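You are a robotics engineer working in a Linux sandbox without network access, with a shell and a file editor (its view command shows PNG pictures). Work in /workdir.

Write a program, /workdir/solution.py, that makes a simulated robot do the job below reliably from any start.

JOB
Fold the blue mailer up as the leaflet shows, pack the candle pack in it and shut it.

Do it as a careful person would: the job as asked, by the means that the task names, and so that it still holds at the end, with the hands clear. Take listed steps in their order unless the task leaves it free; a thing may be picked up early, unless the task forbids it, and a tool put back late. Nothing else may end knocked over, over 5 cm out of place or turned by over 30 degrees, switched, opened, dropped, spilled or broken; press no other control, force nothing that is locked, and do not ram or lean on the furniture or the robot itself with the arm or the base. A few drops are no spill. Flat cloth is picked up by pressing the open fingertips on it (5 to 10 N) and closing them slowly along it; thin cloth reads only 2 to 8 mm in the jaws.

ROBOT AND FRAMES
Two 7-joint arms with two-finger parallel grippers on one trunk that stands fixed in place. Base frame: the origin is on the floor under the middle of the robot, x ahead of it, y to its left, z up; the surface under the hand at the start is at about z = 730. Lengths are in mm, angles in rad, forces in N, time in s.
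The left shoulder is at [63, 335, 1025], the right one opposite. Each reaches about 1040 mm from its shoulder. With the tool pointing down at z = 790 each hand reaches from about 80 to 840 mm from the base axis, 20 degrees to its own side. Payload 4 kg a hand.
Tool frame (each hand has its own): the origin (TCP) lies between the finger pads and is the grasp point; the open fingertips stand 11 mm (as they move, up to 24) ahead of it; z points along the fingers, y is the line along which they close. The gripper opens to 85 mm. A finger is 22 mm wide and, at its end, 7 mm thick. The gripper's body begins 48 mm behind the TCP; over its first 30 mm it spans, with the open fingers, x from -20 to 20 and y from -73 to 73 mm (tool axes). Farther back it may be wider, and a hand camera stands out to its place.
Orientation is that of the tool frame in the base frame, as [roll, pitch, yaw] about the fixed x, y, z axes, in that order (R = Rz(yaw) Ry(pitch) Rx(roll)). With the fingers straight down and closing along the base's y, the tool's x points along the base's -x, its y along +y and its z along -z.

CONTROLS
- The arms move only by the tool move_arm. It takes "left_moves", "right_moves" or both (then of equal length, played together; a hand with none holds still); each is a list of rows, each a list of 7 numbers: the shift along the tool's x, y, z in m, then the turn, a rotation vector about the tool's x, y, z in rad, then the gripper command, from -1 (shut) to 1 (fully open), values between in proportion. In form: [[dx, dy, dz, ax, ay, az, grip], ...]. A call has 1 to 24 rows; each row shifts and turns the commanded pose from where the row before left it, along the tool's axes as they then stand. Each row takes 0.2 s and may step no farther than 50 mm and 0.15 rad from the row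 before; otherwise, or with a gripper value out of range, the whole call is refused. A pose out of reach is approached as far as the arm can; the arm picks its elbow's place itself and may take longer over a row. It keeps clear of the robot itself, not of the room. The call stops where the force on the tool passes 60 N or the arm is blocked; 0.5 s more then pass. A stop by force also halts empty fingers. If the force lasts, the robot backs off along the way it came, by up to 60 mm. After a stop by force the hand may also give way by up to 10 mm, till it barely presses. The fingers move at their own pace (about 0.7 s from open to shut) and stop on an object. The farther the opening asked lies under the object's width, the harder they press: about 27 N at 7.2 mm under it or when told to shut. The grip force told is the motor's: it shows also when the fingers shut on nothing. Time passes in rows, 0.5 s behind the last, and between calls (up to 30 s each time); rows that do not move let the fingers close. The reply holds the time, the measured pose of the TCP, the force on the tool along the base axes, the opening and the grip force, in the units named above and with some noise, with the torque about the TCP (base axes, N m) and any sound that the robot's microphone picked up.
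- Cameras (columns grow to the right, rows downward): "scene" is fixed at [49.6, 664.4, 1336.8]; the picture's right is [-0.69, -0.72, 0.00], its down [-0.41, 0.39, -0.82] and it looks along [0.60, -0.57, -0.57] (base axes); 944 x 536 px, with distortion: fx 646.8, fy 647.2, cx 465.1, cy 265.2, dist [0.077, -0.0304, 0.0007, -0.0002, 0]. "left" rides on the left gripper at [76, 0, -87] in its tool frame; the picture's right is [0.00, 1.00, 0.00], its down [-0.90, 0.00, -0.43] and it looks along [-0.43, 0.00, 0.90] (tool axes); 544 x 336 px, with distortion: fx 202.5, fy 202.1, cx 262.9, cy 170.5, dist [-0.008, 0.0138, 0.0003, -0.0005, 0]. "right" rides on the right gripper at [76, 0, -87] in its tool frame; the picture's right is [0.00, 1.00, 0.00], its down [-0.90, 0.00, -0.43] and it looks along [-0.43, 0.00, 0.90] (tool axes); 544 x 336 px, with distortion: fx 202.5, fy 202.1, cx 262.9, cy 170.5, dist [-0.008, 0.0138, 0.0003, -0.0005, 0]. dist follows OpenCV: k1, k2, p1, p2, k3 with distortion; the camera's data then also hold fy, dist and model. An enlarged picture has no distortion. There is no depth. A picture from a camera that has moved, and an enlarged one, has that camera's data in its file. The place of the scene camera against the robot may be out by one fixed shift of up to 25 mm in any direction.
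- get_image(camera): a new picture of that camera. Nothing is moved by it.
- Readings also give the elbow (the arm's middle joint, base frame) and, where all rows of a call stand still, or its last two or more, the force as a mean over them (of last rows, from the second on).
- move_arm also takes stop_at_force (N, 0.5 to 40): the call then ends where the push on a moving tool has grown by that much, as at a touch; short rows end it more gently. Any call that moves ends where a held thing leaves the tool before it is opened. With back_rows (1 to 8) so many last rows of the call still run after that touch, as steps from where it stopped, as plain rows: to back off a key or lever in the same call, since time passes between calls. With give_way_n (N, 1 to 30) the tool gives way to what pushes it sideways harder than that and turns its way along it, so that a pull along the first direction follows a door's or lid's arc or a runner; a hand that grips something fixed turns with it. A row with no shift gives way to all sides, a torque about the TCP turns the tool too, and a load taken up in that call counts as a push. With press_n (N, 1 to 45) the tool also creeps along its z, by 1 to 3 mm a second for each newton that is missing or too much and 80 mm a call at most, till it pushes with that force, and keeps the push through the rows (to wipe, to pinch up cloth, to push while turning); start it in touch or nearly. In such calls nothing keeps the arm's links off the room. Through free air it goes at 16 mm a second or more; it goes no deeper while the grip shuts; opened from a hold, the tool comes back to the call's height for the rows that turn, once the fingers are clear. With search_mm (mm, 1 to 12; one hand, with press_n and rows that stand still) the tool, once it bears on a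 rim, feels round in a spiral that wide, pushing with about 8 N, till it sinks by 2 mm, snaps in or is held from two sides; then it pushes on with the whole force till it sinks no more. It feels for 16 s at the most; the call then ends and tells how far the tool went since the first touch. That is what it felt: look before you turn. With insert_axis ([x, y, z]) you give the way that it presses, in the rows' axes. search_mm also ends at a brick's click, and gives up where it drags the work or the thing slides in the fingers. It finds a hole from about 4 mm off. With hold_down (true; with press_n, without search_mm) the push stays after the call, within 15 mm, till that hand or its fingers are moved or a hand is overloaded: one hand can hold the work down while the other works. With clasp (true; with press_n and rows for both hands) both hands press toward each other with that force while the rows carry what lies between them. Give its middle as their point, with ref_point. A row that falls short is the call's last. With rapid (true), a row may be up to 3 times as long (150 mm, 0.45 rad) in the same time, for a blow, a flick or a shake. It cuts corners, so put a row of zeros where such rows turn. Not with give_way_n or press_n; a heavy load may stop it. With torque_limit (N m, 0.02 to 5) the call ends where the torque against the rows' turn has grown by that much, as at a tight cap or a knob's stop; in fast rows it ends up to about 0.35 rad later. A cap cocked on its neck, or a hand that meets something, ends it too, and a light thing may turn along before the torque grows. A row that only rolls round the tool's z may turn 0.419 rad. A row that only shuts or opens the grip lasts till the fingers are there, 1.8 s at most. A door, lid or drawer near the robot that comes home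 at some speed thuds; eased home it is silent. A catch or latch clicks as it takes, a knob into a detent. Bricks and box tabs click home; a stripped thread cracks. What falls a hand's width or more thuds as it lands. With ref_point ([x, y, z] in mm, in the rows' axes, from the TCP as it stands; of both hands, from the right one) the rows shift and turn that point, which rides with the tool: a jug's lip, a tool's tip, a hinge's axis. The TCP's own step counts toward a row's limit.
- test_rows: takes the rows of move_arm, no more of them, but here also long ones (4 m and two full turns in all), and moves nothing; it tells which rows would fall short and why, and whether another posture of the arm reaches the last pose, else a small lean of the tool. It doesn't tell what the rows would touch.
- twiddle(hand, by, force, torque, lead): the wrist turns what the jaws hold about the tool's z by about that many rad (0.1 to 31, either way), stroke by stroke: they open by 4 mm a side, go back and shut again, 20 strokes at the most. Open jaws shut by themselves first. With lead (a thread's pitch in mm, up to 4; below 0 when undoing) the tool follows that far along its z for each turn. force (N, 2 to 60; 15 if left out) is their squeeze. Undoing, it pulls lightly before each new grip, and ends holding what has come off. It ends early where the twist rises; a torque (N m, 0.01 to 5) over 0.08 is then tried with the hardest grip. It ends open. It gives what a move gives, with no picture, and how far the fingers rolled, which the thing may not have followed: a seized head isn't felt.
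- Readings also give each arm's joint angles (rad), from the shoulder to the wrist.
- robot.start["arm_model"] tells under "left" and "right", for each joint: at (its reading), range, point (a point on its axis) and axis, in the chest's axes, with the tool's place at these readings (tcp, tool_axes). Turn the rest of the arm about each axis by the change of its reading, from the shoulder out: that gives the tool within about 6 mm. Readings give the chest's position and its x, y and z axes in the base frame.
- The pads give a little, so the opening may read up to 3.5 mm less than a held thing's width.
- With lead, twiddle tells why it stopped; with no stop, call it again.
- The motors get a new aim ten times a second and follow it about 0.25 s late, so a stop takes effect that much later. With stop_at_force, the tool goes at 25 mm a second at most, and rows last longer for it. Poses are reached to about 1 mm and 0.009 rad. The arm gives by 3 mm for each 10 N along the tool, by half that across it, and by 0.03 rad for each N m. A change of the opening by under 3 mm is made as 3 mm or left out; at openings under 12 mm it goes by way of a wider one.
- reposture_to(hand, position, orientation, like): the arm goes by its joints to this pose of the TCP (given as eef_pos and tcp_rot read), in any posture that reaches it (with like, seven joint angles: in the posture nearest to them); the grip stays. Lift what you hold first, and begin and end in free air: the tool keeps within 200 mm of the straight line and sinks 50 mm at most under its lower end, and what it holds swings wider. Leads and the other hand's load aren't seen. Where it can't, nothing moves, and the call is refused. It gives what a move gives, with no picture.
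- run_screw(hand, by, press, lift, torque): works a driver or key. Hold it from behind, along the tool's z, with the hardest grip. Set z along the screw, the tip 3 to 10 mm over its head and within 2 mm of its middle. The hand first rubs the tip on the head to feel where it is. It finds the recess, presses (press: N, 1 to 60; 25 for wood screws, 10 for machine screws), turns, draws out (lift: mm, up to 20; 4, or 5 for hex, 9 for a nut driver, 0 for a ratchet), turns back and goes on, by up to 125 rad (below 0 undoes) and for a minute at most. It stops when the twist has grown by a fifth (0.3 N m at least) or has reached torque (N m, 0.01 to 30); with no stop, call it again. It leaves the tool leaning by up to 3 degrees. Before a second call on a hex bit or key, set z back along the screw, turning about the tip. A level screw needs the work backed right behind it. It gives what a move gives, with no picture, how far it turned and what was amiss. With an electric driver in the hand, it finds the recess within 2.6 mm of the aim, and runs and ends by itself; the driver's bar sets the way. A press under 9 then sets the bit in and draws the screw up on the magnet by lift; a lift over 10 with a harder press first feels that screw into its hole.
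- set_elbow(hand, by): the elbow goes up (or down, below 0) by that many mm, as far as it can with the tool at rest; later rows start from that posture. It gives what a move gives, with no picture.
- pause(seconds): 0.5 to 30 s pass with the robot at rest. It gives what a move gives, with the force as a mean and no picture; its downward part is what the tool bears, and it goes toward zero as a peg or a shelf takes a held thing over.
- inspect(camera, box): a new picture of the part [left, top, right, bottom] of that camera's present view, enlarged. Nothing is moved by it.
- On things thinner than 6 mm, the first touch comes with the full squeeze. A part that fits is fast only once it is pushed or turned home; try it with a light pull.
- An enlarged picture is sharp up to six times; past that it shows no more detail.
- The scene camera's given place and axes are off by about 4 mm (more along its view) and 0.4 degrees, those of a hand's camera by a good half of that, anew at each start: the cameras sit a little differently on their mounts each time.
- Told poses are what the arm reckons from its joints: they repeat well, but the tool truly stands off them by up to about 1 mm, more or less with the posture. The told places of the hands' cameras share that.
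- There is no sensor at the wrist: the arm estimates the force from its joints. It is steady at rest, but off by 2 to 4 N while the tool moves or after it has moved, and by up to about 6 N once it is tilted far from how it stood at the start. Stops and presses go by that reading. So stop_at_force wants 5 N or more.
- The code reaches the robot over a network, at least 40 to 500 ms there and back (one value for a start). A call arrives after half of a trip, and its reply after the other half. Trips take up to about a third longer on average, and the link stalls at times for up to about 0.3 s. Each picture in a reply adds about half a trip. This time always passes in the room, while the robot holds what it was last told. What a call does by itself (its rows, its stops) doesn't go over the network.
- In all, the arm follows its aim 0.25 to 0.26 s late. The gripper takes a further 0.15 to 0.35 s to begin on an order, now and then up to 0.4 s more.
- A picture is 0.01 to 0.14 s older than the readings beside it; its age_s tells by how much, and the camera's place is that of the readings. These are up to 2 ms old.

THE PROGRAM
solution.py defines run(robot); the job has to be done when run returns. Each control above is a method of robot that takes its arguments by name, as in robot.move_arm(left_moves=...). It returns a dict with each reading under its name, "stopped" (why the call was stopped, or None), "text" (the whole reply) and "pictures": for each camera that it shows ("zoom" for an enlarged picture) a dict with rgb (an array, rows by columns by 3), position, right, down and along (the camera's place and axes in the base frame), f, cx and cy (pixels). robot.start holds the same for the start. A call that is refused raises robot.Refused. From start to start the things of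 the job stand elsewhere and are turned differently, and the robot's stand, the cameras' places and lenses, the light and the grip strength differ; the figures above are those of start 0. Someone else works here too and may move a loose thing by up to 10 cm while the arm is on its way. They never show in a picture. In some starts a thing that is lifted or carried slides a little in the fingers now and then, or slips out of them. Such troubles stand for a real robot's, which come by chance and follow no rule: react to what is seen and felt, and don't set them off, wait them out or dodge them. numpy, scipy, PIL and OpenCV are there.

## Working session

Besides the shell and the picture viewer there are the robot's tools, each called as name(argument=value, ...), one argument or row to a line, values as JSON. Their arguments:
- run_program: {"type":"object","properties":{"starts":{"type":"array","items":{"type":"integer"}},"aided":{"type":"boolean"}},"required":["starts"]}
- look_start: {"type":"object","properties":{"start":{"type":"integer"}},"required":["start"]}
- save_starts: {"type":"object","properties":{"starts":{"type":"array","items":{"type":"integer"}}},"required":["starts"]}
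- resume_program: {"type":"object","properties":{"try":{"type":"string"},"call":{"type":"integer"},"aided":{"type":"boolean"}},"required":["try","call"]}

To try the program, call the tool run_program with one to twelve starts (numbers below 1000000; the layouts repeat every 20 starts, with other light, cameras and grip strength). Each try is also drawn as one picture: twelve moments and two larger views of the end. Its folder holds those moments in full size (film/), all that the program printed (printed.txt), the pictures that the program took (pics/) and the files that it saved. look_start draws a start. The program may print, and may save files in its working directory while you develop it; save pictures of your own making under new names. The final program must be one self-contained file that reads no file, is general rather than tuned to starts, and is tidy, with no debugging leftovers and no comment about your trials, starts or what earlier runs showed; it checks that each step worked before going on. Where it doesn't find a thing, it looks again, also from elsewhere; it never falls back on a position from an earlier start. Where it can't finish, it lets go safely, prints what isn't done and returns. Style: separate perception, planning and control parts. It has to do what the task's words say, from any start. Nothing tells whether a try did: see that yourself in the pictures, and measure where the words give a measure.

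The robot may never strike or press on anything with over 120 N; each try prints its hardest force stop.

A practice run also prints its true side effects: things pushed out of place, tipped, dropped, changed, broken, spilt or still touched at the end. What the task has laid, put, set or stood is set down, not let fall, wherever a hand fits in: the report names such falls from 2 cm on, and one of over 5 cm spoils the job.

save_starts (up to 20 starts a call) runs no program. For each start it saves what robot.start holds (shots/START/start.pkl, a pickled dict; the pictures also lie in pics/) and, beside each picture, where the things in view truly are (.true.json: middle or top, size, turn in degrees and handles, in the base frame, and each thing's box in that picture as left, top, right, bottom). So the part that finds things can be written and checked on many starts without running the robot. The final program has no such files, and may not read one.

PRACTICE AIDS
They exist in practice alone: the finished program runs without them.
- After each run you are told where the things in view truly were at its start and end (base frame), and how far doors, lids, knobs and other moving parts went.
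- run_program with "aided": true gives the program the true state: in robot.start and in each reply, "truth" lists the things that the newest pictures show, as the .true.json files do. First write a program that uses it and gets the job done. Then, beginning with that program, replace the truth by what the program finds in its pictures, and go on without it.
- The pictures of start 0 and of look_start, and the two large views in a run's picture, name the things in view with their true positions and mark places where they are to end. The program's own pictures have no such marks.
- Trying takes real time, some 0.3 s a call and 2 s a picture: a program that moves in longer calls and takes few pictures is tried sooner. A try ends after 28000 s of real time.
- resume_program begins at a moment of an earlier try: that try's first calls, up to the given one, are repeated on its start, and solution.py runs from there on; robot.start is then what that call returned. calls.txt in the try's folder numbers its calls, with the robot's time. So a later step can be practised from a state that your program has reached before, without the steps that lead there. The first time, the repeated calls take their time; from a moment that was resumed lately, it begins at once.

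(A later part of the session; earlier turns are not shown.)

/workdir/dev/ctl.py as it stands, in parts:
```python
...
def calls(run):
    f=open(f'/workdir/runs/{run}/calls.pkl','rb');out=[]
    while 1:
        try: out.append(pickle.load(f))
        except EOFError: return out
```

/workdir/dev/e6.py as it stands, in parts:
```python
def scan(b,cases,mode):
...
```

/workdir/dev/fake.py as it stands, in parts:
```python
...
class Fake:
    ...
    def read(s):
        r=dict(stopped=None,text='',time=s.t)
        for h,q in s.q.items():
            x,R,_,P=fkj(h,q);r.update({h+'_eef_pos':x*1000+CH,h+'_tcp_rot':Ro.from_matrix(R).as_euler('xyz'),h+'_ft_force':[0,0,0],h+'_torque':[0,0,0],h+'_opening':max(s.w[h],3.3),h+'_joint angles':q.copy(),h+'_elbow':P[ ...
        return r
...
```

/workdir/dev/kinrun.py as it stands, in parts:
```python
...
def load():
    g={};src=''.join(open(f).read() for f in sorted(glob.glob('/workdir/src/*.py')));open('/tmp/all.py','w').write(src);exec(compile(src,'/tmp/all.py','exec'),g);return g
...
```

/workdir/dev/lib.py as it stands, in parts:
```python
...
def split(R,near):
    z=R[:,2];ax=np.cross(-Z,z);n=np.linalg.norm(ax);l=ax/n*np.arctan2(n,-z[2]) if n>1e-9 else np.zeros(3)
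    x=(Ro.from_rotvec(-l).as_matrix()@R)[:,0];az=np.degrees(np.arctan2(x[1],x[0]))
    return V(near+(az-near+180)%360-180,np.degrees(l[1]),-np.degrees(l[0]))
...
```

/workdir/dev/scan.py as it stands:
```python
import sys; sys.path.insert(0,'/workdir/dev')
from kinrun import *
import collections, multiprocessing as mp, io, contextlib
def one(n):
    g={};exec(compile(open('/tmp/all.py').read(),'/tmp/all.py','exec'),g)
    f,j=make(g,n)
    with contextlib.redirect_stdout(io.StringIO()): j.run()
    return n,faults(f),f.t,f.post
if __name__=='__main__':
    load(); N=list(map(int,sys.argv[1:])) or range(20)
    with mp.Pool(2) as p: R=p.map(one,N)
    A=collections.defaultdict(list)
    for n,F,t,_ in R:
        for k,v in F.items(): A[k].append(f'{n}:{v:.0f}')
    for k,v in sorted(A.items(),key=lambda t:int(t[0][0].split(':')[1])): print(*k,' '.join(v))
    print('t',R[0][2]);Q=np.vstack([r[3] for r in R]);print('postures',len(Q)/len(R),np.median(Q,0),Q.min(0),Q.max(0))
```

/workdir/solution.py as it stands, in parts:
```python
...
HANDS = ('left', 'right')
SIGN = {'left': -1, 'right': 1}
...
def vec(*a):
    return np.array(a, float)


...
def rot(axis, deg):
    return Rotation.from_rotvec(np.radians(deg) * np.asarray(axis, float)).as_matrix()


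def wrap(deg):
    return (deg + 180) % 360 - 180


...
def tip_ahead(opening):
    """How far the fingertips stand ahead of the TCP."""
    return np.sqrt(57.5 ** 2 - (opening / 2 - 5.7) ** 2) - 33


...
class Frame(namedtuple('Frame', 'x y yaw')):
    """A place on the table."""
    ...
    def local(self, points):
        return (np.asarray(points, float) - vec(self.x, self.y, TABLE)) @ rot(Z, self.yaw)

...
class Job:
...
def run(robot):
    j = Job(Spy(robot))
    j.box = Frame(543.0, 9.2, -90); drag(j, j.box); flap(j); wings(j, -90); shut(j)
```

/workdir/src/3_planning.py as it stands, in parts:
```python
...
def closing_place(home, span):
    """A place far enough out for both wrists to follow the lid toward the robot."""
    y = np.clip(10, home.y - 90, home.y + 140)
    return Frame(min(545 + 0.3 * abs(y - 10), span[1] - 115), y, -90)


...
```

```bash
cd /workdir && python3 - <<'E'
s=open('src/3_planning.py').read()
s=s.replace("np.clip(10, home.y - 90, home.y + 140)","np.clip(home.y - 90, 10, 85)")
open('src/3_planning.py','w').write(s)
E
cat > dev/dbg.py <<'E'


# ================================================================ development only
np.set_printoptions(precision=1, suppress=True, linewidth=160)
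import pickle, sys, traceback
_LOG = open('log.txt', 'w'); _PK = open('calls.pkl', 'wb'); _LK = open('looks.pkl', 'wb')
def log(*a):
    _LOG.write(' '.join(str(x) for x in a) + '\n'); _LOG.flush()
def print(*a):
    log('PRINT', *a); sys.stdout.write(' '.join(map(str, a))[:110] + '\n')
TRUE_NAME = {'front': 'front wall', 'back': 'back wall', 'lid': 'lid', 'flap': 'tuck flap'}
for _s in HANDS: TRUE_NAME.update({f'{_s} {a}': f'{_s} {b}' for a, b in (('front ear',) * 2, ('back ear',) * 2, ('wing', 'lid wing'), ('outer', 'outer wall'), ('top', 'wall top'), ('inner', 'inner wall'))})
def where():
    f = sys._getframe(2)
    while f and (f.f_code.co_name in ('move', 'go', 'do', 'both', 'roll', 'pinch', 'bear', 'posture', 'stand_by', 'overview', 'set_elbow', 'wait', 'look', 'confirm', 'pictures', 'mailer', 'pack', 'call', 'note_look') or f.f_code.co_name[0] == '<'): f = f.f_back
    return f'{f.f_code.co_name}:{f.f_lineno}' if f else ''
class Spy:
    """wraps the robot: counts calls, logs poses and truth"""
    def __init__(s, robot, n=0):
        s._r = robot; s.start = robot.start; s.Refused = robot.Refused; s.n = n; s.T = {}; s.all = {}; s.job = None; s.fresh = {}
        s.last = robot.start; s.note(robot.start)
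    def note(s, r):
        out = []
        for t in r.get('truth', []):
            s.all[t['name']] = t; s.fresh[t['name']] = t
            if ('mailer' in t['name'] or 'candle' in t['name']) and 'inside' not in t['name']:
                k = ''.join(w[0] if t['name'] != 'blue mailer lid' else w for w in t['name'].replace('blue mailer ', '').split())
                if 'now' in t:
                    v = round(t['now'])
                    if s.T.get(k, 0) != v: out.append(f'{k}={v}')
                else:
                    f = s.job.box if s.job else Frame(0, 0, 0)
                    v = (*t['centre'], t['yaw'], t['tilt'])
                    if s.T.get(k) != v: out.append(f"{k}=({','.join(str(round(x)) for x in f.local(t['centre']))}|{wrap(t['yaw'] - f.yaw):.0f},{t['tilt']:.0f})")
                s.T[k] = v
        return '-> ' + ' '.join(sorted(out)) if out else ''
    def __getattr__(s, name):
        fn = getattr(s._r, name)
        def call(**kw):
            try: r = fn(**kw)
            except s.Refused as e: log('REFUSED', name, e); raise
            s.n += 1
            if name == 'test_rows': return r
            pickle.dump((name, kw, {k: v for k, v in r.items() if k != 'pictures'}), _PK); _PK.flush()
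            s.last = r; ms = []; f = s.job.box; g = lambda v: ','.join('%.0f' % x for x in v)
            for h in HANDS:
                if h + '_moves' in kw or kw.get('hand') == h:
                    R = Rotation.from_euler('xyz', r[h + '_tcp_rot']).as_matrix(); w = min(max(r[h + '_opening'], 0), 85)
                    m = vec(SIGN[h], 1, 1)
                    ms.append(f"{h[0].upper()}({g(m * f.local(np.array(r[h + '_eef_pos']) + R[:, 2] * tip_ahead(w)))}) F({g(m * (np.array(r[h + '_ft_force']) @ rot(Z, f.yaw)))})" + (f' w{w:.1f}' if w > .4 else '') + ' q[' + g([*np.degrees(r[h + '_joint angles']), r[h + '_elbow'][2]]) + ']')
            extra = [l[:200] for l in r['text'].split('\n') if not l.startswith(('time', 'left_', 'right_', 'chest', 'left joints', 'right joints'))] if name not in ('get_image', 'inspect') else []
            n = s.note(r)
            if name not in ('get_image', 'inspect') or n: log(f'[{s.n}] {where()} {name[:4] if name != "move_arm" else ""} t={r.get("time", 0):.0f}', *ms, *extra, n)
            return r
        return call
    def true_frame(s):
        M = {'back wall': (0, 56.5), 'front wall': (0, -56.5), 'left outer wall': (-95.6, 0), 'right outer wall': (95.6, 0)}
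        T = s.fresh; flat = lambda n: abs(s.all.get('blue mailer ' + n, {}).get('now', 99)) < 2
        for n, k in (('left', -1), ('right', 1)):
            if flat(n + ' outer wall'): M.update({n + ' wall top': (k * 151, 0), n + ' inner wall': (k * 157.6, 0)})
            if flat('front wall'): M[n + ' front ear'] = (k * 92.4, -84.8)
            if flat('back wall'): M.update({n + ' back ear': (k * 92.4, 84.8), n + ' lid wing': (k * 84.6, 164.8), 'lid': (0, 111.6), 'tuck flap': (0, 221.2)})
        b = T.get('blue mailer') or s.all['blue mailer']; A = [(0, 0)]; B = [b['centre'][:2]]
        for n, p in M.items():
            if 'blue mailer ' + n in T: A.append(p); B.append(T['blue mailer ' + n]['pivot'][:2])
        A = np.array(A, float); B = np.array(B, float); a = A - A.mean(0); c = B - B.mean(0)
        th = np.degrees(np.arctan2((a[:, 0] * c[:, 1] - a[:, 1] * c[:, 0]).sum(), (a * c).sum())) if len(A) > 2 else b['yaw']
        return Frame(*(B.mean(0) - rot(Z, th)[:2, :2] @ A.mean(0)), th)
    def true_folds(s):
        return {k: s.fresh['blue mailer ' + n]['now'] for k, n in TRUE_NAME.items() if 'blue mailer ' + n in s.fresh}
    def note_look(s, kind, pics, **k):
        aided = 'blue mailer' in s.all
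        pickle.dump(dict(kind=kind, at=where(), pics=pics, box=tuple(s.true_frame()) if aided else None, folds=s.true_folds(), pack=s.fresh.get('candle pack'), openings=[s.last[h + '_opening'] for h in HANDS], **k), _LK); _LK.flush()
E
python3 - <<'E'
import pickle
L=pickle.load(open('/workdir/dev/layouts.pkl','rb'))
open('/workdir/dev/true_eyes.py','w').write('''
LEGS = %r
class Eyes:
    def __init__(s, robot): s.r = robot; s.names = []
    def pictures(s):
        s.r.fresh = {}; s.names = []
        for c in ('left', 'right', 'scene'):
            s.r.get_image(camera=c); s.names.append(f'{s.r.n:03d}_{c}')
        return list(s.names)
    def blank(s):
        s.r.note_look('blank', s.pictures()); return s.r.true_frame()
    def calibrate(s, pictures, blank):
        s.r.note_look('calibrate', pictures); return s.r.true_frame()
    def table_span(s, pictures, box):
        x = min(LEGS, key=lambda l: np.hypot(l[0] - box.x, l[1] - box.y))[2]; return x - 212, x + 242
    def pack(s, pictures, bottom=0):
        s.r.note_look('pack', pictures, bottom=bottom); t = s.r.all['candle pack']; return Frame(*t['centre'][:2], t['yaw'])
    def mailer(s, box, folds):
        s.r.note_look('mailer', s.pictures(), expected=(tuple(box), dict(folds))); new = s.r.true_frame()
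        log('   look', where(), np.array(new), box.local((new.x, new.y, 0))[:2], round(new.yaw - box.yaw, 1))
        return new, {**folds, **s.r.true_folds()}
''' % [(m[0],m[1],l[0]) for m,p,l in (L[n] for n in range(20))])
E
cat > dev/mk.sh <<'E'
#!/bin/bash
# usage: mk.sh true|spy|final ["python statements before j.run"] [first step]
cd /workdir
if [ $1 = final ]; then cat src/*.py > solution.py; else
cat src/*.py dev/dbg.py dev/$1_eyes.py > solution.py
printf '\n\ndef run(robot):\n    spy = Spy(robot, %s); j = spy.job = Job(spy)\n    %s\n    try: j.run(%s)\n    except Exception: log(traceback.format_exc()); raise\n' "${4:-0}" "${2:-pass}" "${3:-0}" >> solution.py; fi
python3 -c "import solution"; rm -rf log.txt calls.pkl looks.pkl __pycache__; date
E
dev/mk.sh true
```

```text
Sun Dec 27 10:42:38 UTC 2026
```

run_program(
  starts=[200,201,202,203,207,208,212,214,218,219],
  aided=true,
)

```text
start 200: the program crashed; ended at 18 s after 7 calls; force stops 0; side effects: none; picture: runs/042_start200/film.png
truly, at the start (base frame, mm): blue mailer middle [413.0, 125.0, 731.0], turned -102.0 degrees; candle pack middle [626.0, -89.0, 748.0], turned 69.0 degrees; blue mailer inside top [417.0, 124.0, 733.0], turned -102.0 degrees; cooker leg middle [510.0, -215.0, 798.0], turned -90.0 degrees; cooker leg middle [555.0, -215.0, 798.0], turned -90.0 degrees; cooker leg middle [600.0, -215.0, 798.0], turned -90.0 degrees; cooker leg middle [645.0, -215.0, 798.0], turned -90.0 degrees; blue mailer left wall top middle [446.0, 275.0, 731.0], turned to 0.0 degrees (shut 90.0, open 0.0); blue mailer left outer wall middle [440.0, 245.0, 731.0], turned to -0.0 degrees (shut 90.0, open 0.0); blue mailer left inner wall middle [453.0, 305.0, 731.0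], turned to 0.0 degrees (shut 90.0, open 0.0); blue mailer left back ear middle [519.0, 221.0, 731.0], turned to 0.0 degrees (shut 90.0, open 0.0); wick knob middle [427.0, -255.0, 739.0], turned 90.0 degrees; blue mailer left front ear middle [357.0, 257.0, 731.0], turned to -0.0 degrees (shut 90.0, open 0.0); filler cap middle [427.0, -320.0, 741.0], turned 90.0 degrees; blue mailer left lid wing middle [599.0, 190.0, 731.0], turned to 0.0 degrees (shut 90.0, open 0.0); blue mailer right lid wing middle [554.0, -14.0, 731.0], turned to 0.0 degrees (shut 90.0, open 0.0)
truly, at the end (base frame, mm): blue mailer middle [413.0, 125.0, 731.0], turned -102.0 degrees; candle pack middle [626.0, -89.0, 748.0], turned 69.0 degrees; blue mailer inside top [417.0, 124.0, 733.0], turned -102.0 degrees; cooker leg middle [510.0, -215.0, 798.0], turned -90.0 degrees; cooker leg middle [555.0, -215.0, 798.0], turned -90.0 degrees; blue mailer left wall top middle [446.0, 275.0, 731.0], turned to 0.0 degrees (shut 90.0, open 0.0); blue mailer left outer wall middle [440.0, 245.0, 731.0], turned to -0.0 degrees (shut 90.0, open 0.0); blue mailer left inner wall middle [453.0, 305.0, 731.0], turned to 0.0 degrees (shut 90.0, open 0.0); cooker leg middle [600.0, -215.0, 798.0], turned -90.0 degrees; blue mailer left front ear middle [357.0, 257.0, 731.0], turned to -0.0 degrees (shut 90.0, open 0.0); blue mailer left back ear middle [519.0, 221.0, 731.0], turned to 0.0 degrees (shut 90.0, open 0.0); blue mailer right inner wall middle [373.0, -56.0, 731.0], turned to 0.0 degrees (shut 90.0, open 0.0); filler cap middle [427.0, -320.0, 741.0], turned 90.0 degrees; cooker leg middle [645.0, -215.0, 798.0], turned -90.0 degrees; blue mailer right wall top middle [380.0, -26.0, 731.0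], turned to 0.0 degrees (shut 90.0, open 0.0); blue mailer front wall middle [331.0, 143.0, 731.0], turned to 0.0 degrees (shut 90.0, open 0.0)
truly, parts that move: blue mailer left wall top turns from 90 (shut) to 0 (open) degrees: 0 at the start, 0 to 0 on the way, 0 at the end; blue mailer left outer wall turns from 90 (shut) to 0 (open) degrees: -0 at the start, -0 to -0 on the way, -0 at the end; blue mailer left inner wall turns from 90 (shut) to 0 (open) degrees: 0 at the start, 0 to 0 on the way, 0 at the end; blue mailer left back ear turns from 90 (shut) to 0 (open) degrees: 0 at the start, 0 to 0 on the way, 0 at the end; blue mailer left front ear turns from 90 (shut) to 0 (open) degrees: -0 at the start, -0 to -0 on the way, -0 at the end; blue mailer left lid wing turns from 90 (shut) to 0 (open) degrees: 0 at the start, 0 to 0 on the way, 0 at the end; blue mailer right lid wing turns from 90 (shut) to 0 (open) degrees: 0 at the start, 0 to 0 on the way, 0 at the end; blue mailer front wall turns from 90 (shut) to 0 (open) degrees: 0 at the start, 0 to 0 on the way, 0 at the end
Traceback (most recent call last):
  File "solution.py", line 1021, in run
    try: j.run(0)
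         ~~~~~^^^
  File "solution.py", line 530, in run
    step()
    ~~~~^^
  File "solution.py", line 636, in survey
    blank = self.eyes.blank()
  File "solution.py", line 1005, in blank
    s.r.note_look('blank', s.pictures()); return s.r.true_frame()
    ~~~~~~~~~~~~~^^^^^^^^^^^^^^^^^^^^^^^
  File "solution.py", line 994, in note_look
    pickle.dump(dict(kind=kind, at=where(), pics=pics, box=tuple(s.true_frame()) if aided else None, folds=s.true_folds(), pack=s.fresh.get('candle pack'), openings=[s.last[h + '_opening'] for h in HANDS], **k), _LK); _LK.flush()
                                                                                                                                                                      ~~~~~~^^^^^^^^^^^^^^^^
KeyError: 'left_opening'

start 201: the program crashed; ended at 19 s after 7 calls; force stops 0; side effects: none; picture: runs/042_start201/film.png
truly, at the start (base frame, mm): blue mailer middle [354.0, 77.0, 731.0], turned -82.0 degrees; candle pack middle [544.0, -183.0, 748.0], turned 122.0 degrees; blue mailer inside top [358.0, 77.0, 733.0], turned -82.0 degrees; slat clip middle [372.0, 582.0, 781.0], turned 90.0 degrees; cooker leg middle [500.0, -315.0, 798.0], turned -90.0 degrees; cooker leg middle [545.0, -315.0, 798.0], turned -90.0 degrees; cooker leg middle [455.0, -315.0, 798.0], turned -90.0 degrees; slat clip middle [372.0, 503.0, 781.0], turned -90.0 degrees; cooker leg middle [410.0, -315.0, 798.0], turned -90.0 degrees; slat clip middle [432.0, 582.0, 781.0], turned 90.0 degrees; slat clip middle [432.0, 503.0, 781.0], turned -90.0 degrees; slat clip middle [492.0, 582.0, 781.0], turned 90.0 degrees; blue mailer right back ear middle [452.0, -28.0, 731.0], turned to 0.0 degrees (shut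 90.0, open 0.0); blue mailer right inner wall middle [379.0, -106.0, 731.0], turned to 0.0 degrees (shut 90.0, open 0.0); slat clip middle [492.0, 503.0, 781.0], turned -90.0 degrees; blue mailer right lid wing middle [534.0, -5.0, 731.0], turned to 0.0 degrees (shut 90.0, open 0.0)
truly, at the end (base frame, mm): blue mailer middle [354.0, 77.0, 731.0], turned -82.0 degrees; candle pack middle [544.0, -183.0, 748.0], turned 122.0 degrees; blue mailer inside top [358.0, 77.0, 733.0], turned -82.0 degrees; cooker leg middle [410.0, -315.0, 798.0], turned -90.0 degrees; cooker leg middle [455.0, -315.0, 798.0], turned -90.0 degrees; cooker leg middle [500.0, -315.0, 798.0], turned -90.0 degrees; blue mailer left back ear middle [421.0, 204.0, 731.0], turned to 0.0 degrees (shut 90.0, open 0.0); cooker leg middle [545.0, -315.0, 798.0], turned -90.0 degrees; blue mailer right inner wall middle [379.0, -106.0, 731.0], turned to 0.0 degrees (shut 90.0, open 0.0); blue mailer left inner wall middle [330.0, 260.0, 731.0], turned to 0.0 degrees (shut 90.0, open 0.0); blue mailer left wall top middle [334.0, 230.0, 731.0], turned to 0.0 degrees (shut 90.0, open 0.0); blue mailer right wall top middle [375.0, -76.0, 731.0], turned to 0.0 degrees (shut 90.0, open 0.0); blue mailer left outer wall middle [338.0, 199.0, 731.0], turned to -0.0 degrees (shut 90.0, open 0.0); blue mailer left lid wing middle [506.0, 203.0, 731.0], turned to 0.0 degrees (shut 90.0, open 0.0); link bar middle [462.0, 413.0, 748.0], turned -90.0 degrees; blue mailer right outer wall middle [371.0, -46.0, 731.0], turned to -0.0 degrees (shut 90.0, open 0.0)
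truly, parts that move: blue mailer right back ear turns from 90 (shut) to 0 (open) degrees: 0 at the start, 0 to 0 on the way, 0 at the end; blue mailer right inner wall turns from 90 (shut) to 0 (open) degrees: 0 at the start, 0 to 0 on the way, 0 at the end; blue mailer right lid wing turns from 90 (shut) to 0 (open) degrees: 0 at the start, 0 to 0 on the way, 0 at the end; blue mailer left back ear turns from 90 (shut) to 0 (open) degrees: 0 at the start, 0 to 0 on the way, 0 at the end; blue mailer left inner wall turns from 90 (shut) to 0 (open) degrees: 0 at the start, 0 to 0 on the way, 0 at the end; blue mailer left wall top turns from 90 (shut) to 0 (open) degrees: 0 at the start, 0 to 0 on the way, 0 at the end; blue mailer left lid wing turns from 90 (shut) to 0 (open) degrees: 0 at the start, 0 to 0 on the way, 0 at the end; blue mailer left outer wall turns from 90 (shut) to 0 (open) degrees: -0 at the start, -0 to -0 on the way, -0 at the end
Traceback (most recent call last):
  File "solution.py", line 1021, in run
    try: j.run(0)
         ~~~~~^^^
  File "solution.py", line 530, in run
    step()
    ~~~~^^
  File "solution.py", line 636, in survey
    blank = self.eyes.blank()
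  File "solution.py", line 1005, in blank
    s.r.note_look('blank', s.pictures()); return s.r.true_frame()
    ~~~~~~~~~~~~~^^^^^^^^^^^^^^^^^^^^^^^
  File "solution.py", line 994, in note_look
    pickle.dump(dict(kind=kind, at=where(), pics=pics, box=tuple(s.true_frame()) if aided else None, folds=s.true_folds(), pack=s.fresh.get('candle pack'), openings=[s.last[h + '_opening'] for h in HANDS], **k), _LK); _LK.flush()
                                                                                                                                                                      ~~~~~~^^^^^^^^^^^^^^^^
KeyError: 'left_opening'

start 202: the program crashed; ended at 21 s after 7 calls; force stops 0; side effects: none; picture: runs/042_start202/film.png
truly, at the start (base frame, mm): blue mailer middle [374.0, -99.0, 731.0], turned -76.0 degrees; candle pack middle [566.0, -275.0, 748.0], turned 18.0 degrees; blue mailer inside top [378.0, -98.0, 733.0], turned -76.0 degrees; cooker top middle [537.0, -517.0, 744.0], turned -90.0 degrees; blue mailer left back ear middle [426.0, 35.0, 731.0], turned to 0.0 degrees (shut 90.0, open 0.0); blue mailer left lid wing middle [511.0, 43.0, 731.0], turned to 0.0 degrees (shut 90.0, open 0.0); cooker leg middle [505.0, -365.0, 798.0], turned -90.0 degrees; cooker leg middle [550.0, -365.0, 798.0], turned -90.0 degrees; cooker leg middle [460.0, -365.0, 798.0], turned -90.0 degrees; cooker leg middle [595.0, -365.0, 798.0], turned -90.0 degrees; blue mailer left outer wall middle [344.0, 21.0, 731.0], turned to -0.0 degrees (shut 90.0, open 0.0); blue mailer left wall top middle [337.0, 51.0, 731.0], turned to 0.0 degrees (shut 90.0, open 0.0); blue mailer back wall middle [456.0, -79.0, 731.0], turned to -0.0 degrees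 (shut 90.0, open 0.0); filler strainer middle [377.0, -535.0, 746.0], turned -90.0 degrees; blue mailer lid middle [536.0, -59.0, 731.0], turned to -0.0 degrees (shut 90.0, open 0.0); blue mailer left inner wall middle [329.0, 80.0, 731.0], turned to 0.0 degrees (shut 90.0, open 0.0)
truly, at the end (base frame, mm): blue mailer middle [374.0, -99.0, 731.0], turned -76.0 degrees; candle pack middle [566.0, -275.0, 748.0], turned 18.0 degrees; blue mailer inside top [378.0, -98.0, 733.0], turned -76.0 degrees; blue mailer right outer wall middle [404.0, -219.0, 731.0], turned to -0.0 degrees (shut 90.0, open 0.0); blue mailer right back ear middle [483.0, -193.0, 731.0], turned to 0.0 degrees (shut 90.0, open 0.0); link bar middle [512.0, 363.0, 748.0], turned -90.0 degrees; blue mailer back wall middle [456.0, -79.0, 731.0], turned to -0.0 degrees (shut 90.0, open 0.0); slat clip middle [422.0, 453.0, 781.0], turned -90.0 degrees; blue mailer right inner wall middle [419.0, -278.0, 731.0], turned to 0.0 degrees (shut 90.0, open 0.0); blue mailer right front ear middle [322.0, -233.0, 731.0], turned to -0.0 degrees (shut 90.0, open 0.0); slat clip middle [482.0, 453.0, 781.0], turned -90.0 degrees; link bar middle [512.0, 403.0, 748.0], turned -90.0 degrees; blue mailer front wall middle [293.0, -119.0, 731.0], turned to 0.0 degrees (shut 90.0, open 0.0); blue mailer right lid wing middle [562.0, -160.0, 731.0], turned to 0.0 degrees (shut 90.0, open 0.0); cooker leg middle [550.0, -365.0, 798.0], turned -90.0 degrees; blue mailer lid middle [536.0, -59.0, 731.0], turned to -0.0 degrees (shut 90.0, open 0.0)
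truly, parts that move: blue mailer left back ear turns from 90 (shut) to 0 (open) degrees: 0 at the start, 0 to 0 on the way, 0 at the end; blue mailer left lid wing turns from 90 (shut) to 0 (open) degrees: 0 at the start, 0 to 0 on the way, 0 at the end; blue mailer left outer wall turns from 90 (shut) to 0 (open) degrees: -0 at the start, -0 to -0 on the way, -0 at the end; blue mailer left wall top turns from 90 (shut) to 0 (open) degrees: 0 at the start, 0 to 0 on the way, 0 at the end; blue mailer back wall turns from 90 (shut) to 0 (open) degrees: -0 at the start, -0 to -0 on the way, -0 at the end; blue mailer lid turns from 90 (shut) to 0 (open) degrees: -0 at the start, -0 to -0 on the way, -0 at the end; blue mailer left inner wall turns from 90 (shut) to 0 (open) degrees: 0 at the start, 0 to 0 on the way, 0 at the end; blue mailer right outer wall turns from 90 (shut) to 0 (open) degrees: -0 at the start, -0 to -0 on the way, -0 at the end
Traceback (most recent call last):
  File "solution.py", line 1021, in run
    try: j.run(0)
         ~~~~~^^^
  File "solution.py", line 530, in run
    step()
    ~~~~^^
  File "solution.py", line 636, in survey
    blank = self.eyes.blank()
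  File "solution.py", line 1005, in blank
    s.r.note_look('blank', s.pictures()); return s.r.true_frame()
    ~~~~~~~~~~~~~^^^^^^^^^^^^^^^^^^^^^^^
  File "solution.py", line 994, in note_look
    pickle.dump(dict(kind=kind, at=where(), pics=pics, box=tuple(s.true_frame()) if aided else None, folds=s.true_folds(), pack=s.fresh.get('candle pack'), openings=[s.last[h + '_opening'] for h in HANDS], **k), _LK); _LK.flush()
                                                                                                                                                                      ~~~~~~^^^^^^^^^^^^^^^^
KeyError: 'left_opening'

start 203: the program crashed; ended at 17 s after 7 calls; force stops 0; side effects: none; picture: runs/042_start203/film.png
truly, at the start (base frame, mm): blue mailer middle [426.0, 18.0, 731.0], turned 6.0 degrees; candle pack middle [496.0, -152.0, 748.0], turned 175.0 degrees; blue mailer inside top [426.0, 22.0, 733.0], turned 6.0 degrees; cooker leg middle [505.0, -315.0, 798.0], turned -90.0 degrees; cooker leg middle [550.0, -315.0, 798.0], turned -90.0 degrees; cooker leg middle [460.0, -315.0, 798.0], turned -90.0 degrees; cooker leg middle [595.0, -315.0, 798.0], turned -90.0 degrees; wick knob middle [377.0, -355.0, 739.0], turned 90.0 degrees; cooker top middle [537.0, -467.0, 744.0], turned -90.0 degrees; filler cap middle [377.0, -420.0, 741.0], turned 90.0 degrees; blue mailer left lid wing middle [306.0, 175.0, 731.0], turned to 0.0 degrees (shut 90.0, open 0.0); blue mailer lid middle [410.0, 184.0, 731.0], turned to -0.0 degrees (shut 90.0, open 0.0); blue mailer left back ear middle [302.0, 89.0, 731.0], turned to 0.0 degrees (shut 90.0, open 0.0); blue mailer back wall middle [418.0, 102.0, 731.0], turned to -0.0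 degrees (shut 90.0, open 0.0); filler strainer middle [377.0, -485.0, 746.0], turned -90.0 degrees; blue mailer tuck flap middle [402.0, 262.0, 731.0], turned to -0.0 degrees (shut 90.0, open 0.0)
truly, at the end (base frame, mm): blue mailer middle [426.0, 18.0, 731.0], turned 6.0 degrees; candle pack middle [496.0, -152.0, 748.0], turned 175.0 degrees; blue mailer inside top [426.0, 22.0, 733.0], turned 6.0 degrees; cooker leg middle [505.0, -315.0, 798.0], turned -90.0 degrees; blue mailer tuck flap middle [402.0, 262.0, 731.0], turned to -0.0 degrees (shut 90.0, open 0.0); blue mailer lid middle [410.0, 184.0, 731.0], turned to -0.0 degrees (shut 90.0, open 0.0); blue mailer front wall middle [435.0, -65.0, 731.0], turned to 0.0 degrees (shut 90.0, open 0.0); blue mailer right lid wing middle [514.0, 195.0, 731.0], turned to 0.0 degrees (shut 90.0, open 0.0); blue mailer left front ear middle [318.0, -76.0, 731.0], turned to -0.0 degrees (shut 90.0, open 0.0); link bar middle [512.0, 413.0, 748.0], turned -90.0 degrees; blue mailer left lid wing middle [306.0, 175.0, 731.0], turned to 0.0 degrees (shut 90.0, open 0.0); blue mailer back wall middle [418.0, 102.0, 731.0], turned to -0.0 degrees (shut 90.0, open 0.0); blue mailer right front ear middle [551.0, -53.0, 731.0], turned to -0.0 degrees (shut 90.0, open 0.0); link bar middle [512.0, 453.0, 748.0], turned -90.0 degrees; blue mailer right back ear middle [535.0, 112.0, 731.0], turned to 0.0 degrees (shut 90.0, open 0.0); blue mailer left outer wall middle [303.0, 6.0, 731.0], turned to -0.0 degrees (shut 90.0, open 0.0)
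truly, parts that move: blue mailer left lid wing turns from 90 (shut) to 0 (open) degrees: 0 at the start, 0 to 0 on the way, 0 at the end; blue mailer lid turns from 90 (shut) to 0 (open) degrees: -0 at the start, -0 to -0 on the way, -0 at the end; blue mailer left back ear turns from 90 (shut) to 0 (open) degrees: 0 at the start, 0 to 0 on the way, 0 at the end; blue mailer back wall turns from 90 (shut) to 0 (open) degrees: -0 at the start, -0 to -0 on the way, -0 at the end; blue mailer tuck flap turns from 90 (shut) to 0 (open) degrees: -0 at the start, -0 to -0 on the way, -0 at the end; blue mailer right lid wing turns from 90 (shut) to 0 (open) degrees: 0 at the start, 0 to 0 on the way, 0 at the end; blue mailer front wall turns from 90 (shut) to 0 (open) degrees: 0 at the start, 0 to 0 on the way, 0 at the end; blue mailer left front ear turns from 90 (shut) to 0 (open) degrees: -0 at the start, -0 to -0 on the way, -0 at the end
Traceback (most recent call last):
  File "solution.py", line 1021, in run
    try: j.run(0)
         ~~~~~^^^
  File "solution.py", line 530, in run
    step()
    ~~~~^^
  File "solution.py", line 636, in survey
    blank = self.eyes.blank()
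  File "solution.py", line 1005, in blank
    s.r.note_look('blank', s.pictures()); return s.r.true_frame()
    ~~~~~~~~~~~~~^^^^^^^^^^^^^^^^^^^^^^^
  File "solution.py", line 994, in note_look
    pickle.dump(dict(kind=kind, at=where(), pics=pics, box=tuple(s.true_frame()) if aided else None, folds=s.true_folds(), pack=s.fresh.get('candle pack'), openings=[s.last[h + '_opening'] for h in HANDS], **k), _LK); _LK.flush()
                                                                                                                                                                      ~~~~~~^^^^^^^^^^^^^^^^
KeyError: 'left_opening'

start 207: the program crashed; ended at 20 s after 7 calls; force stops 0; side effects: none; picture: runs/042_start207/film.png
truly, at the start (base frame, mm): blue mailer middle [472.0, 178.0, 731.0], turned -68.0 degrees; candle pack middle [704.0, -28.0, 748.0], turned -110.0 degrees; blue mailer inside top [475.0, 180.0, 733.0], turned -68.0 degrees; wick carrier middle [472.0, -405.0, 749.0], turned -90.0 degrees; blue mailer left front ear middle [351.0, 255.0, 731.0], turned to -0.0 degrees (shut 90.0, open 0.0); filler strainer middle [477.0, -335.0, 746.0], turned -90.0 degrees; blue mailer front wall middle [394.0, 146.0, 731.0], turned to 0.0 degrees (shut 90.0, open 0.0); blue mailer left outer wall middle [425.0, 292.0, 731.0], turned to -0.0 degrees (shut 90.0, open 0.0); blue mailer left wall top middle [413.0, 321.0, 731.0], turned to 0.0 degrees (shut 90.0, open 0.0); blue mailer left inner wall middle [401.0, 349.0, 731.0], turned to 0.0 degrees (shut 90.0, open 0.0); filler cap middle [477.0, -270.0, 741.0], turned 90.0 degrees; cooker top middle [637.0, -317.0, 744.0], turned -90.0 degrees; blue mailer left back ear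 middle [503.0, 318.0, 731.0], turned to 0.0 degrees (shut 90.0, open 0.0); blue mailer right front ear middle [440.0, 38.0, 731.0], turned to -0.0 degrees (shut 90.0, open 0.0); blue mailer back wall middle [550.0, 210.0, 731.0], turned to -0.0 degrees (shut 90.0, open 0.0); cooker leaflet middle [871.0, -545.0, 863.0], turned -90.0 degrees
truly, at the end (base frame, mm): blue mailer middle [472.0, 178.0, 731.0], turned -68.0 degrees; candle pack middle [704.0, -28.0, 748.0], turned -110.0 degrees; blue mailer inside top [475.0, 180.0, 733.0], turned -68.0 degrees; cooker leg middle [560.0, -165.0, 798.0], turned -90.0 degrees; wick knob middle [477.0, -205.0, 739.0], turned 90.0 degrees; blue mailer left outer wall middle [425.0, 292.0, 731.0], turned to -0.0 degrees (shut 90.0, open 0.0); blue mailer left wall top middle [413.0, 321.0, 731.0], turned to 0.0 degrees (shut 90.0, open 0.0); cooker leg middle [605.0, -165.0, 798.0], turned -90.0 degrees; blue mailer left front ear middle [351.0, 255.0, 731.0], turned to -0.0 degrees (shut 90.0, open 0.0); blue mailer left inner wall middle [401.0, 349.0, 731.0], turned to 0.0 degrees (shut 90.0, open 0.0); filler cap middle [477.0, -270.0, 741.0], turned 90.0 degrees; blue mailer left back ear middle [503.0, 318.0, 731.0], turned to 0.0 degrees (shut 90.0, open 0.0); blue mailer front wall middle [394.0, 146.0, 731.0], turned to 0.0 degrees (shut 90.0, open 0.0); blue mailer back wall middle [550.0, 210.0, 731.0], turned to -0.0 degrees (shut 90.0, open 0.0); cooker leg middle [650.0, -165.0, 798.0], turned -90.0 degrees; filler strainer middle [477.0, -335.0, 746.0], turned -90.0 degrees
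truly, parts that move: blue mailer left front ear turns from 90 (shut) to 0 (open) degrees: -0 at the start, -0 to -0 on the way, -0 at the end; blue mailer front wall turns from 90 (shut) to 0 (open) degrees: 0 at the start, 0 to 0 on the way, 0 at the end; blue mailer left outer wall turns from 90 (shut) to 0 (open) degrees: -0 at the start, -0 to -0 on the way, -0 at the end; blue mailer left wall top turns from 90 (shut) to 0 (open) degrees: 0 at the start, 0 to 0 on the way, 0 at the end; blue mailer left inner wall turns from 90 (shut) to 0 (open) degrees: 0 at the start, 0 to 0 on the way, 0 at the end; blue mailer left back ear turns from 90 (shut) to 0 (open) degrees: 0 at the start, 0 to 0 on the way, 0 at the end; blue mailer right front ear turns from 90 (shut) to 0 (open) degrees: -0 at the start, -0 to -0 on the way, -0 at the end; blue mailer back wall turns from 90 (shut) to 0 (open) degrees: -0 at the start, -0 to -0 on the way, -0 at the end
Traceback (most recent call last):
  File "solution.py", line 1021, in run
    try: j.run(0)
         ~~~~~^^^
  File "solution.py", line 530, in run
    step()
    ~~~~^^
  File "solution.py", line 636, in survey
    blank = self.eyes.blank()
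  File "solution.py", line 1005, in blank
    s.r.note_look('blank', s.pictures()); return s.r.true_frame()
    ~~~~~~~~~~~~~^^^^^^^^^^^^^^^^^^^^^^^
  File "solution.py", line 994, in note_look
    pickle.dump(dict(kind=kind, at=where(), pics=pics, box=tuple(s.true_frame()) if aided else None, folds=s.true_folds(), pack=s.fresh.get('candle pack'), openings=[s.last[h + '_opening'] for h in HANDS], **k), _LK); _LK.flush()
                                                                                                                                                                      ~~~~~~^^^^^^^^^^^^^^^^
KeyError: 'left_opening'

start 208: the program crashed; ended at 20 s after 7 calls; force stops 0; side effects: none; picture: runs/042_start208/film.png
truly, at the start (base frame, mm): blue mailer middle [403.0, 125.0, 731.0], turned -71.0 degrees; candle pack middle [462.0, -119.0, 748.0], turned 14.0 degrees; blue mailer inside top [406.0, 127.0, 733.0], turned -71.0 degrees; cooker leg middle [460.0, -215.0, 798.0], turned -90.0 degrees; cooker leg middle [505.0, -215.0, 798.0], turned -90.0 degrees; blue mailer left lid wing middle [528.0, 278.0, 731.0], turned to 0.0 degrees (shut 90.0, open 0.0); cooker leg middle [550.0, -215.0, 798.0], turned -90.0 degrees; link bar middle [512.0, 513.0, 748.0], turned -90.0 degrees; blue mailer left back ear middle [443.0, 263.0, 731.0], turned to 0.0 degrees (shut 90.0, open 0.0); blue mailer right inner wall middle [461.0, -50.0, 731.0], turned to 0.0 degrees (shut 90.0, open 0.0); blue mailer right wall top middle [452.0, -21.0, 731.0], turned to 0.0 degrees (shut 90.0, open 0.0); cooker leg middle [595.0, -215.0, 798.0], turned -90.0 degrees; blue mailer right outer wall middle [442.0, 8.0, 731.0], turned to -0.0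 degrees (shut 90.0, open 0.0); link bar middle [512.0, 553.0, 748.0], turned -90.0 degrees; blue mailer right front ear middle [362.0, -12.0, 731.0], turned to -0.0 degrees (shut 90.0, open 0.0); blue mailer left inner wall middle [344.0, 300.0, 731.0], turned to 0.0 degrees (shut 90.0, open 0.0)
truly, at the end (base frame, mm): blue mailer middle [403.0, 125.0, 731.0], turned -71.0 degrees; candle pack middle [462.0, -119.0, 748.0], turned 14.0 degrees; blue mailer inside top [406.0, 127.0, 733.0], turned -71.0 degrees; cooker leg middle [460.0, -215.0, 798.0], turned -90.0 degrees; cooker leg middle [505.0, -215.0, 798.0], turned -90.0 degrees; cooker leg middle [550.0, -215.0, 798.0], turned -90.0 degrees; blue mailer left back ear middle [443.0, 263.0, 731.0], turned to 0.0 degrees (shut 90.0, open 0.0); cooker leg middle [595.0, -215.0, 798.0], turned -90.0 degrees; blue mailer left outer wall middle [363.0, 242.0, 731.0], turned to -0.0 degrees (shut 90.0, open 0.0); blue mailer left wall top middle [353.0, 272.0, 731.0], turned to 0.0 degrees (shut 90.0, open 0.0); wick knob middle [377.0, -255.0, 739.0], turned 90.0 degrees; blue mailer left inner wall middle [344.0, 300.0, 731.0], turned to 0.0 degrees (shut 90.0, open 0.0); blue mailer left lid wing middle [528.0, 278.0, 731.0], turned to 0.0 degrees (shut 90.0, open 0.0); blue mailer right inner wall middle [461.0, -50.0, 731.0], turned to 0.0 degrees (shut 90.0, open 0.0); filler cap middle [377.0, -320.0, 741.0], turned 90.0 degrees; blue mailer back wall middle [482.0, 152.0, 731.0], turned to -0.0 degrees (shut 90.0, open 0.0)
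truly, parts that move: blue mailer left lid wing turns from 90 (shut) to 0 (open) degrees: 0 at the start, 0 to 0 on the way, 0 at the end; blue mailer left back ear turns from 90 (shut) to 0 (open) degrees: 0 at the start, 0 to 0 on the way, 0 at the end; blue mailer right inner wall turns from 90 (shut) to 0 (open) degrees: 0 at the start, 0 to 0 on the way, 0 at the end; blue mailer right wall top turns from 90 (shut) to 0 (open) degrees: 0 at the start, 0 to 0 on the way, 0 at the end; blue mailer right outer wall turns from 90 (shut) to 0 (open) degrees: -0 at the start, -0 to -0 on the way, -0 at the end; blue mailer right front ear turns from 90 (shut) to 0 (open) degrees: -0 at the start, -0 to -0 on the way, -0 at the end; blue mailer left inner wall turns from 90 (shut) to 0 (open) degrees: 0 at the start, 0 to 0 on the way, 0 at the end; blue mailer left outer wall turns from 90 (shut) to 0 (open) degrees: -0 at the start, -0 to -0 on the way, -0 at the end
Traceback (most recent call last):
  File "solution.py", line 1021, in run
    try: j.run(0)
         ~~~~~^^^
  File "solution.py", line 530, in run
    step()
    ~~~~^^
  File "solution.py", line 636, in survey
    blank = self.eyes.blank()
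  File "solution.py", line 1005, in blank
    s.r.note_look('blank', s.pictures()); return s.r.true_frame()
    ~~~~~~~~~~~~~^^^^^^^^^^^^^^^^^^^^^^^
  File "solution.py", line 994, in note_look
    pickle.dump(dict(kind=kind, at=where(), pics=pics, box=tuple(s.true_frame()) if aided else None, folds=s.true_folds(), pack=s.fresh.get('candle pack'), openings=[s.last[h + '_opening'] for h in HANDS], **k), _LK); _LK.flush()
                                                                                                                                                                      ~~~~~~^^^^^^^^^^^^^^^^
KeyError: 'left_opening'

start 212: the program crashed; ended at 19 s after 7 calls; force stops 0; side effects: none; picture: runs/042_start212/film.png
truly, at the start (base frame, mm): blue mailer middle [456.0, 127.0, 731.0], turned -124.0 degrees; candle pack middle [452.0, -130.0, 748.0], turned 8.0 degrees; blue mailer inside top [459.0, 125.0, 733.0], turned -124.0 degrees; cooker leg middle [510.0, -215.0, 798.0], turned -90.0 degrees; cooker leg middle [555.0, -215.0, 798.0], turned -90.0 degrees; cooker leg middle [600.0, -215.0, 798.0], turned -90.0 degrees; cooker leg middle [645.0, -215.0, 798.0], turned -90.0 degrees; blue mailer left front ear middle [453.0, 271.0, 731.0], turned to -0.0 degrees (shut 90.0, open 0.0); blue mailer left outer wall middle [525.0, 230.0, 731.0], turned to -0.0 degrees (shut 90.0, open 0.0); blue mailer left wall top middle [542.0, 256.0, 731.0], turned to 0.0 degrees (shut 90.0, open 0.0); blue mailer left inner wall middle [559.0, 281.0, 731.0], turned to 0.0 degrees (shut 90.0, open 0.0); blue mailer front wall middle [387.0, 174.0, 731.0], turned to 0.0 degrees (shut 90.0, open 0.0); blue mailer right lid wing middle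 [537.0, -53.0, 731.0], turned to 0.0 degrees (shut 90.0, open 0.0); blue mailer left back ear middle [590.0, 179.0, 731.0], turned to 0.0 degrees (shut 90.0, open 0.0); wick knob middle [427.0, -255.0, 739.0], turned 90.0 degrees; blue mailer right back ear middle [460.0, -16.0, 731.0], turned to 0.0 degrees (shut 90.0, open 0.0)
truly, at the end (base frame, mm): blue mailer middle [456.0, 127.0, 731.0], turned -124.0 degrees; candle pack middle [452.0, -130.0, 748.0], turned 8.0 degrees; blue mailer inside top [459.0, 125.0, 733.0], turned -124.0 degrees; cooker leg middle [510.0, -215.0, 798.0], turned -90.0 degrees; cooker leg middle [555.0, -215.0, 798.0], turned -90.0 degrees; blue mailer left front ear middle [453.0, 271.0, 731.0], turned to -0.0 degrees (shut 90.0, open 0.0); wick knob middle [427.0, -255.0, 739.0], turned 90.0 degrees; cooker leg middle [600.0, -215.0, 798.0], turned -90.0 degrees; blue mailer front wall middle [387.0, 174.0, 731.0], turned to 0.0 degrees (shut 90.0, open 0.0); blue mailer left outer wall middle [525.0, 230.0, 731.0], turned to -0.0 degrees (shut 90.0, open 0.0); blue mailer left wall top middle [542.0, 256.0, 731.0], turned to 0.0 degrees (shut 90.0, open 0.0); filler cap middle [427.0, -320.0, 741.0], turned 90.0 degrees; blue mailer left inner wall middle [559.0, 281.0, 731.0], turned to 0.0 degrees (shut 90.0, open 0.0); cooker leg middle [645.0, -215.0, 798.0], turned -90.0 degrees; blue mailer right inner wall middle [353.0, -26.0, 731.0], turned to 0.0 degrees (shut 90.0, open 0.0); blue mailer right back ear middle [460.0, -16.0, 731.0], turned to 0.0 degrees (shut 90.0, open 0.0)
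truly, parts that move: blue mailer left front ear turns from 90 (shut) to 0 (open) degrees: -0 at the start, -0 to -0 on the way, -0 at the end; blue mailer left outer wall turns from 90 (shut) to 0 (open) degrees: -0 at the start, -0 to -0 on the way, -0 at the end; blue mailer left wall top turns from 90 (shut) to 0 (open) degrees: 0 at the start, 0 to 0 on the way, 0 at the end; blue mailer left inner wall turns from 90 (shut) to 0 (open) degrees: 0 at the start, 0 to 0 on the way, 0 at the end; blue mailer front wall turns from 90 (shut) to 0 (open) degrees: 0 at the start, 0 to 0 on the way, 0 at the end; blue mailer right lid wing turns from 90 (shut) to 0 (open) degrees: 0 at the start, 0 to 0 on the way, 0 at the end; blue mailer left back ear turns from 90 (shut) to 0 (open) degrees: 0 at the start, 0 to 0 on the way, 0 at the end; blue mailer right back ear turns from 90 (shut) to 0 (open) degrees: 0 at the start, 0 to 0 on the way, 0 at the end
Traceback (most recent call last):
  File "solution.py", line 1021, in run
    try: j.run(0)
         ~~~~~^^^
  File "solution.py", line 530, in run
    step()
    ~~~~^^
  File "solution.py", line 636, in survey
    blank = self.eyes.blank()
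  File "solution.py", line 1005, in blank
    s.r.note_look('blank', s.pictures()); return s.r.true_frame()
    ~~~~~~~~~~~~~^^^^^^^^^^^^^^^^^^^^^^^
  File "solution.py", line 994, in note_look
    pickle.dump(dict(kind=kind, at=where(), pics=pics, box=tuple(s.true_frame()) if aided else None, folds=s.true_folds(), pack=s.fresh.get('candle pack'), openings=[s.last[h + '_opening'] for h in HANDS], **k), _LK); _LK.flush()
                                                                                                                                                                      ~~~~~~^^^^^^^^^^^^^^^^
KeyError: 'left_opening'

start 214: the program crashed; ended at 16 s after 7 calls; force stops 0; side effects: none; picture: runs/042_start214/film.png
truly, at the start (base frame, mm): blue mailer middle [345.0, 44.0, 731.0], turned -81.0 degrees; candle pack middle [591.0, -238.0, 748.0], turned -79.0 degrees; blue mailer inside top [349.0, 45.0, 733.0], turned -81.0 degrees; blue mailer left outer wall middle [327.0, 166.0, 731.0], turned to -0.0 degrees (shut 90.0, open 0.0); blue mailer left wall top middle [322.0, 197.0, 731.0], turned to 0.0 degrees (shut 90.0, open 0.0); blue mailer left back ear middle [409.0, 173.0, 731.0], turned to 0.0 degrees (shut 90.0, open 0.0); cooker leg middle [500.0, -365.0, 798.0], turned -90.0 degrees; blue mailer left inner wall middle [317.0, 227.0, 731.0], turned to 0.0 degrees (shut 90.0, open 0.0); cooker leg middle [455.0, -365.0, 798.0], turned -90.0 degrees; cooker leg middle [545.0, -365.0, 798.0], turned -90.0 degrees; blue mailer left front ear middle [246.0, 147.0, 731.0], turned to -0.0 degrees (shut 90.0, open 0.0); cooker leg middle [410.0, -365.0, 798.0], turned -90.0 degrees; blue mailer back wall middle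 [429.0, 57.0, 731.0], turned to -0.0 degrees (shut 90.0, open 0.0); blue mailer front wall middle [263.0, 31.0, 731.0], turned to 0.0 degrees (shut 90.0, open 0.0); blue mailer left lid wing middle [495.0, 173.0, 731.0], turned to 0.0 degrees (shut 90.0, open 0.0); blue mailer lid middle [510.0, 70.0, 731.0], turned to -0.0 degrees (shut 90.0, open 0.0)
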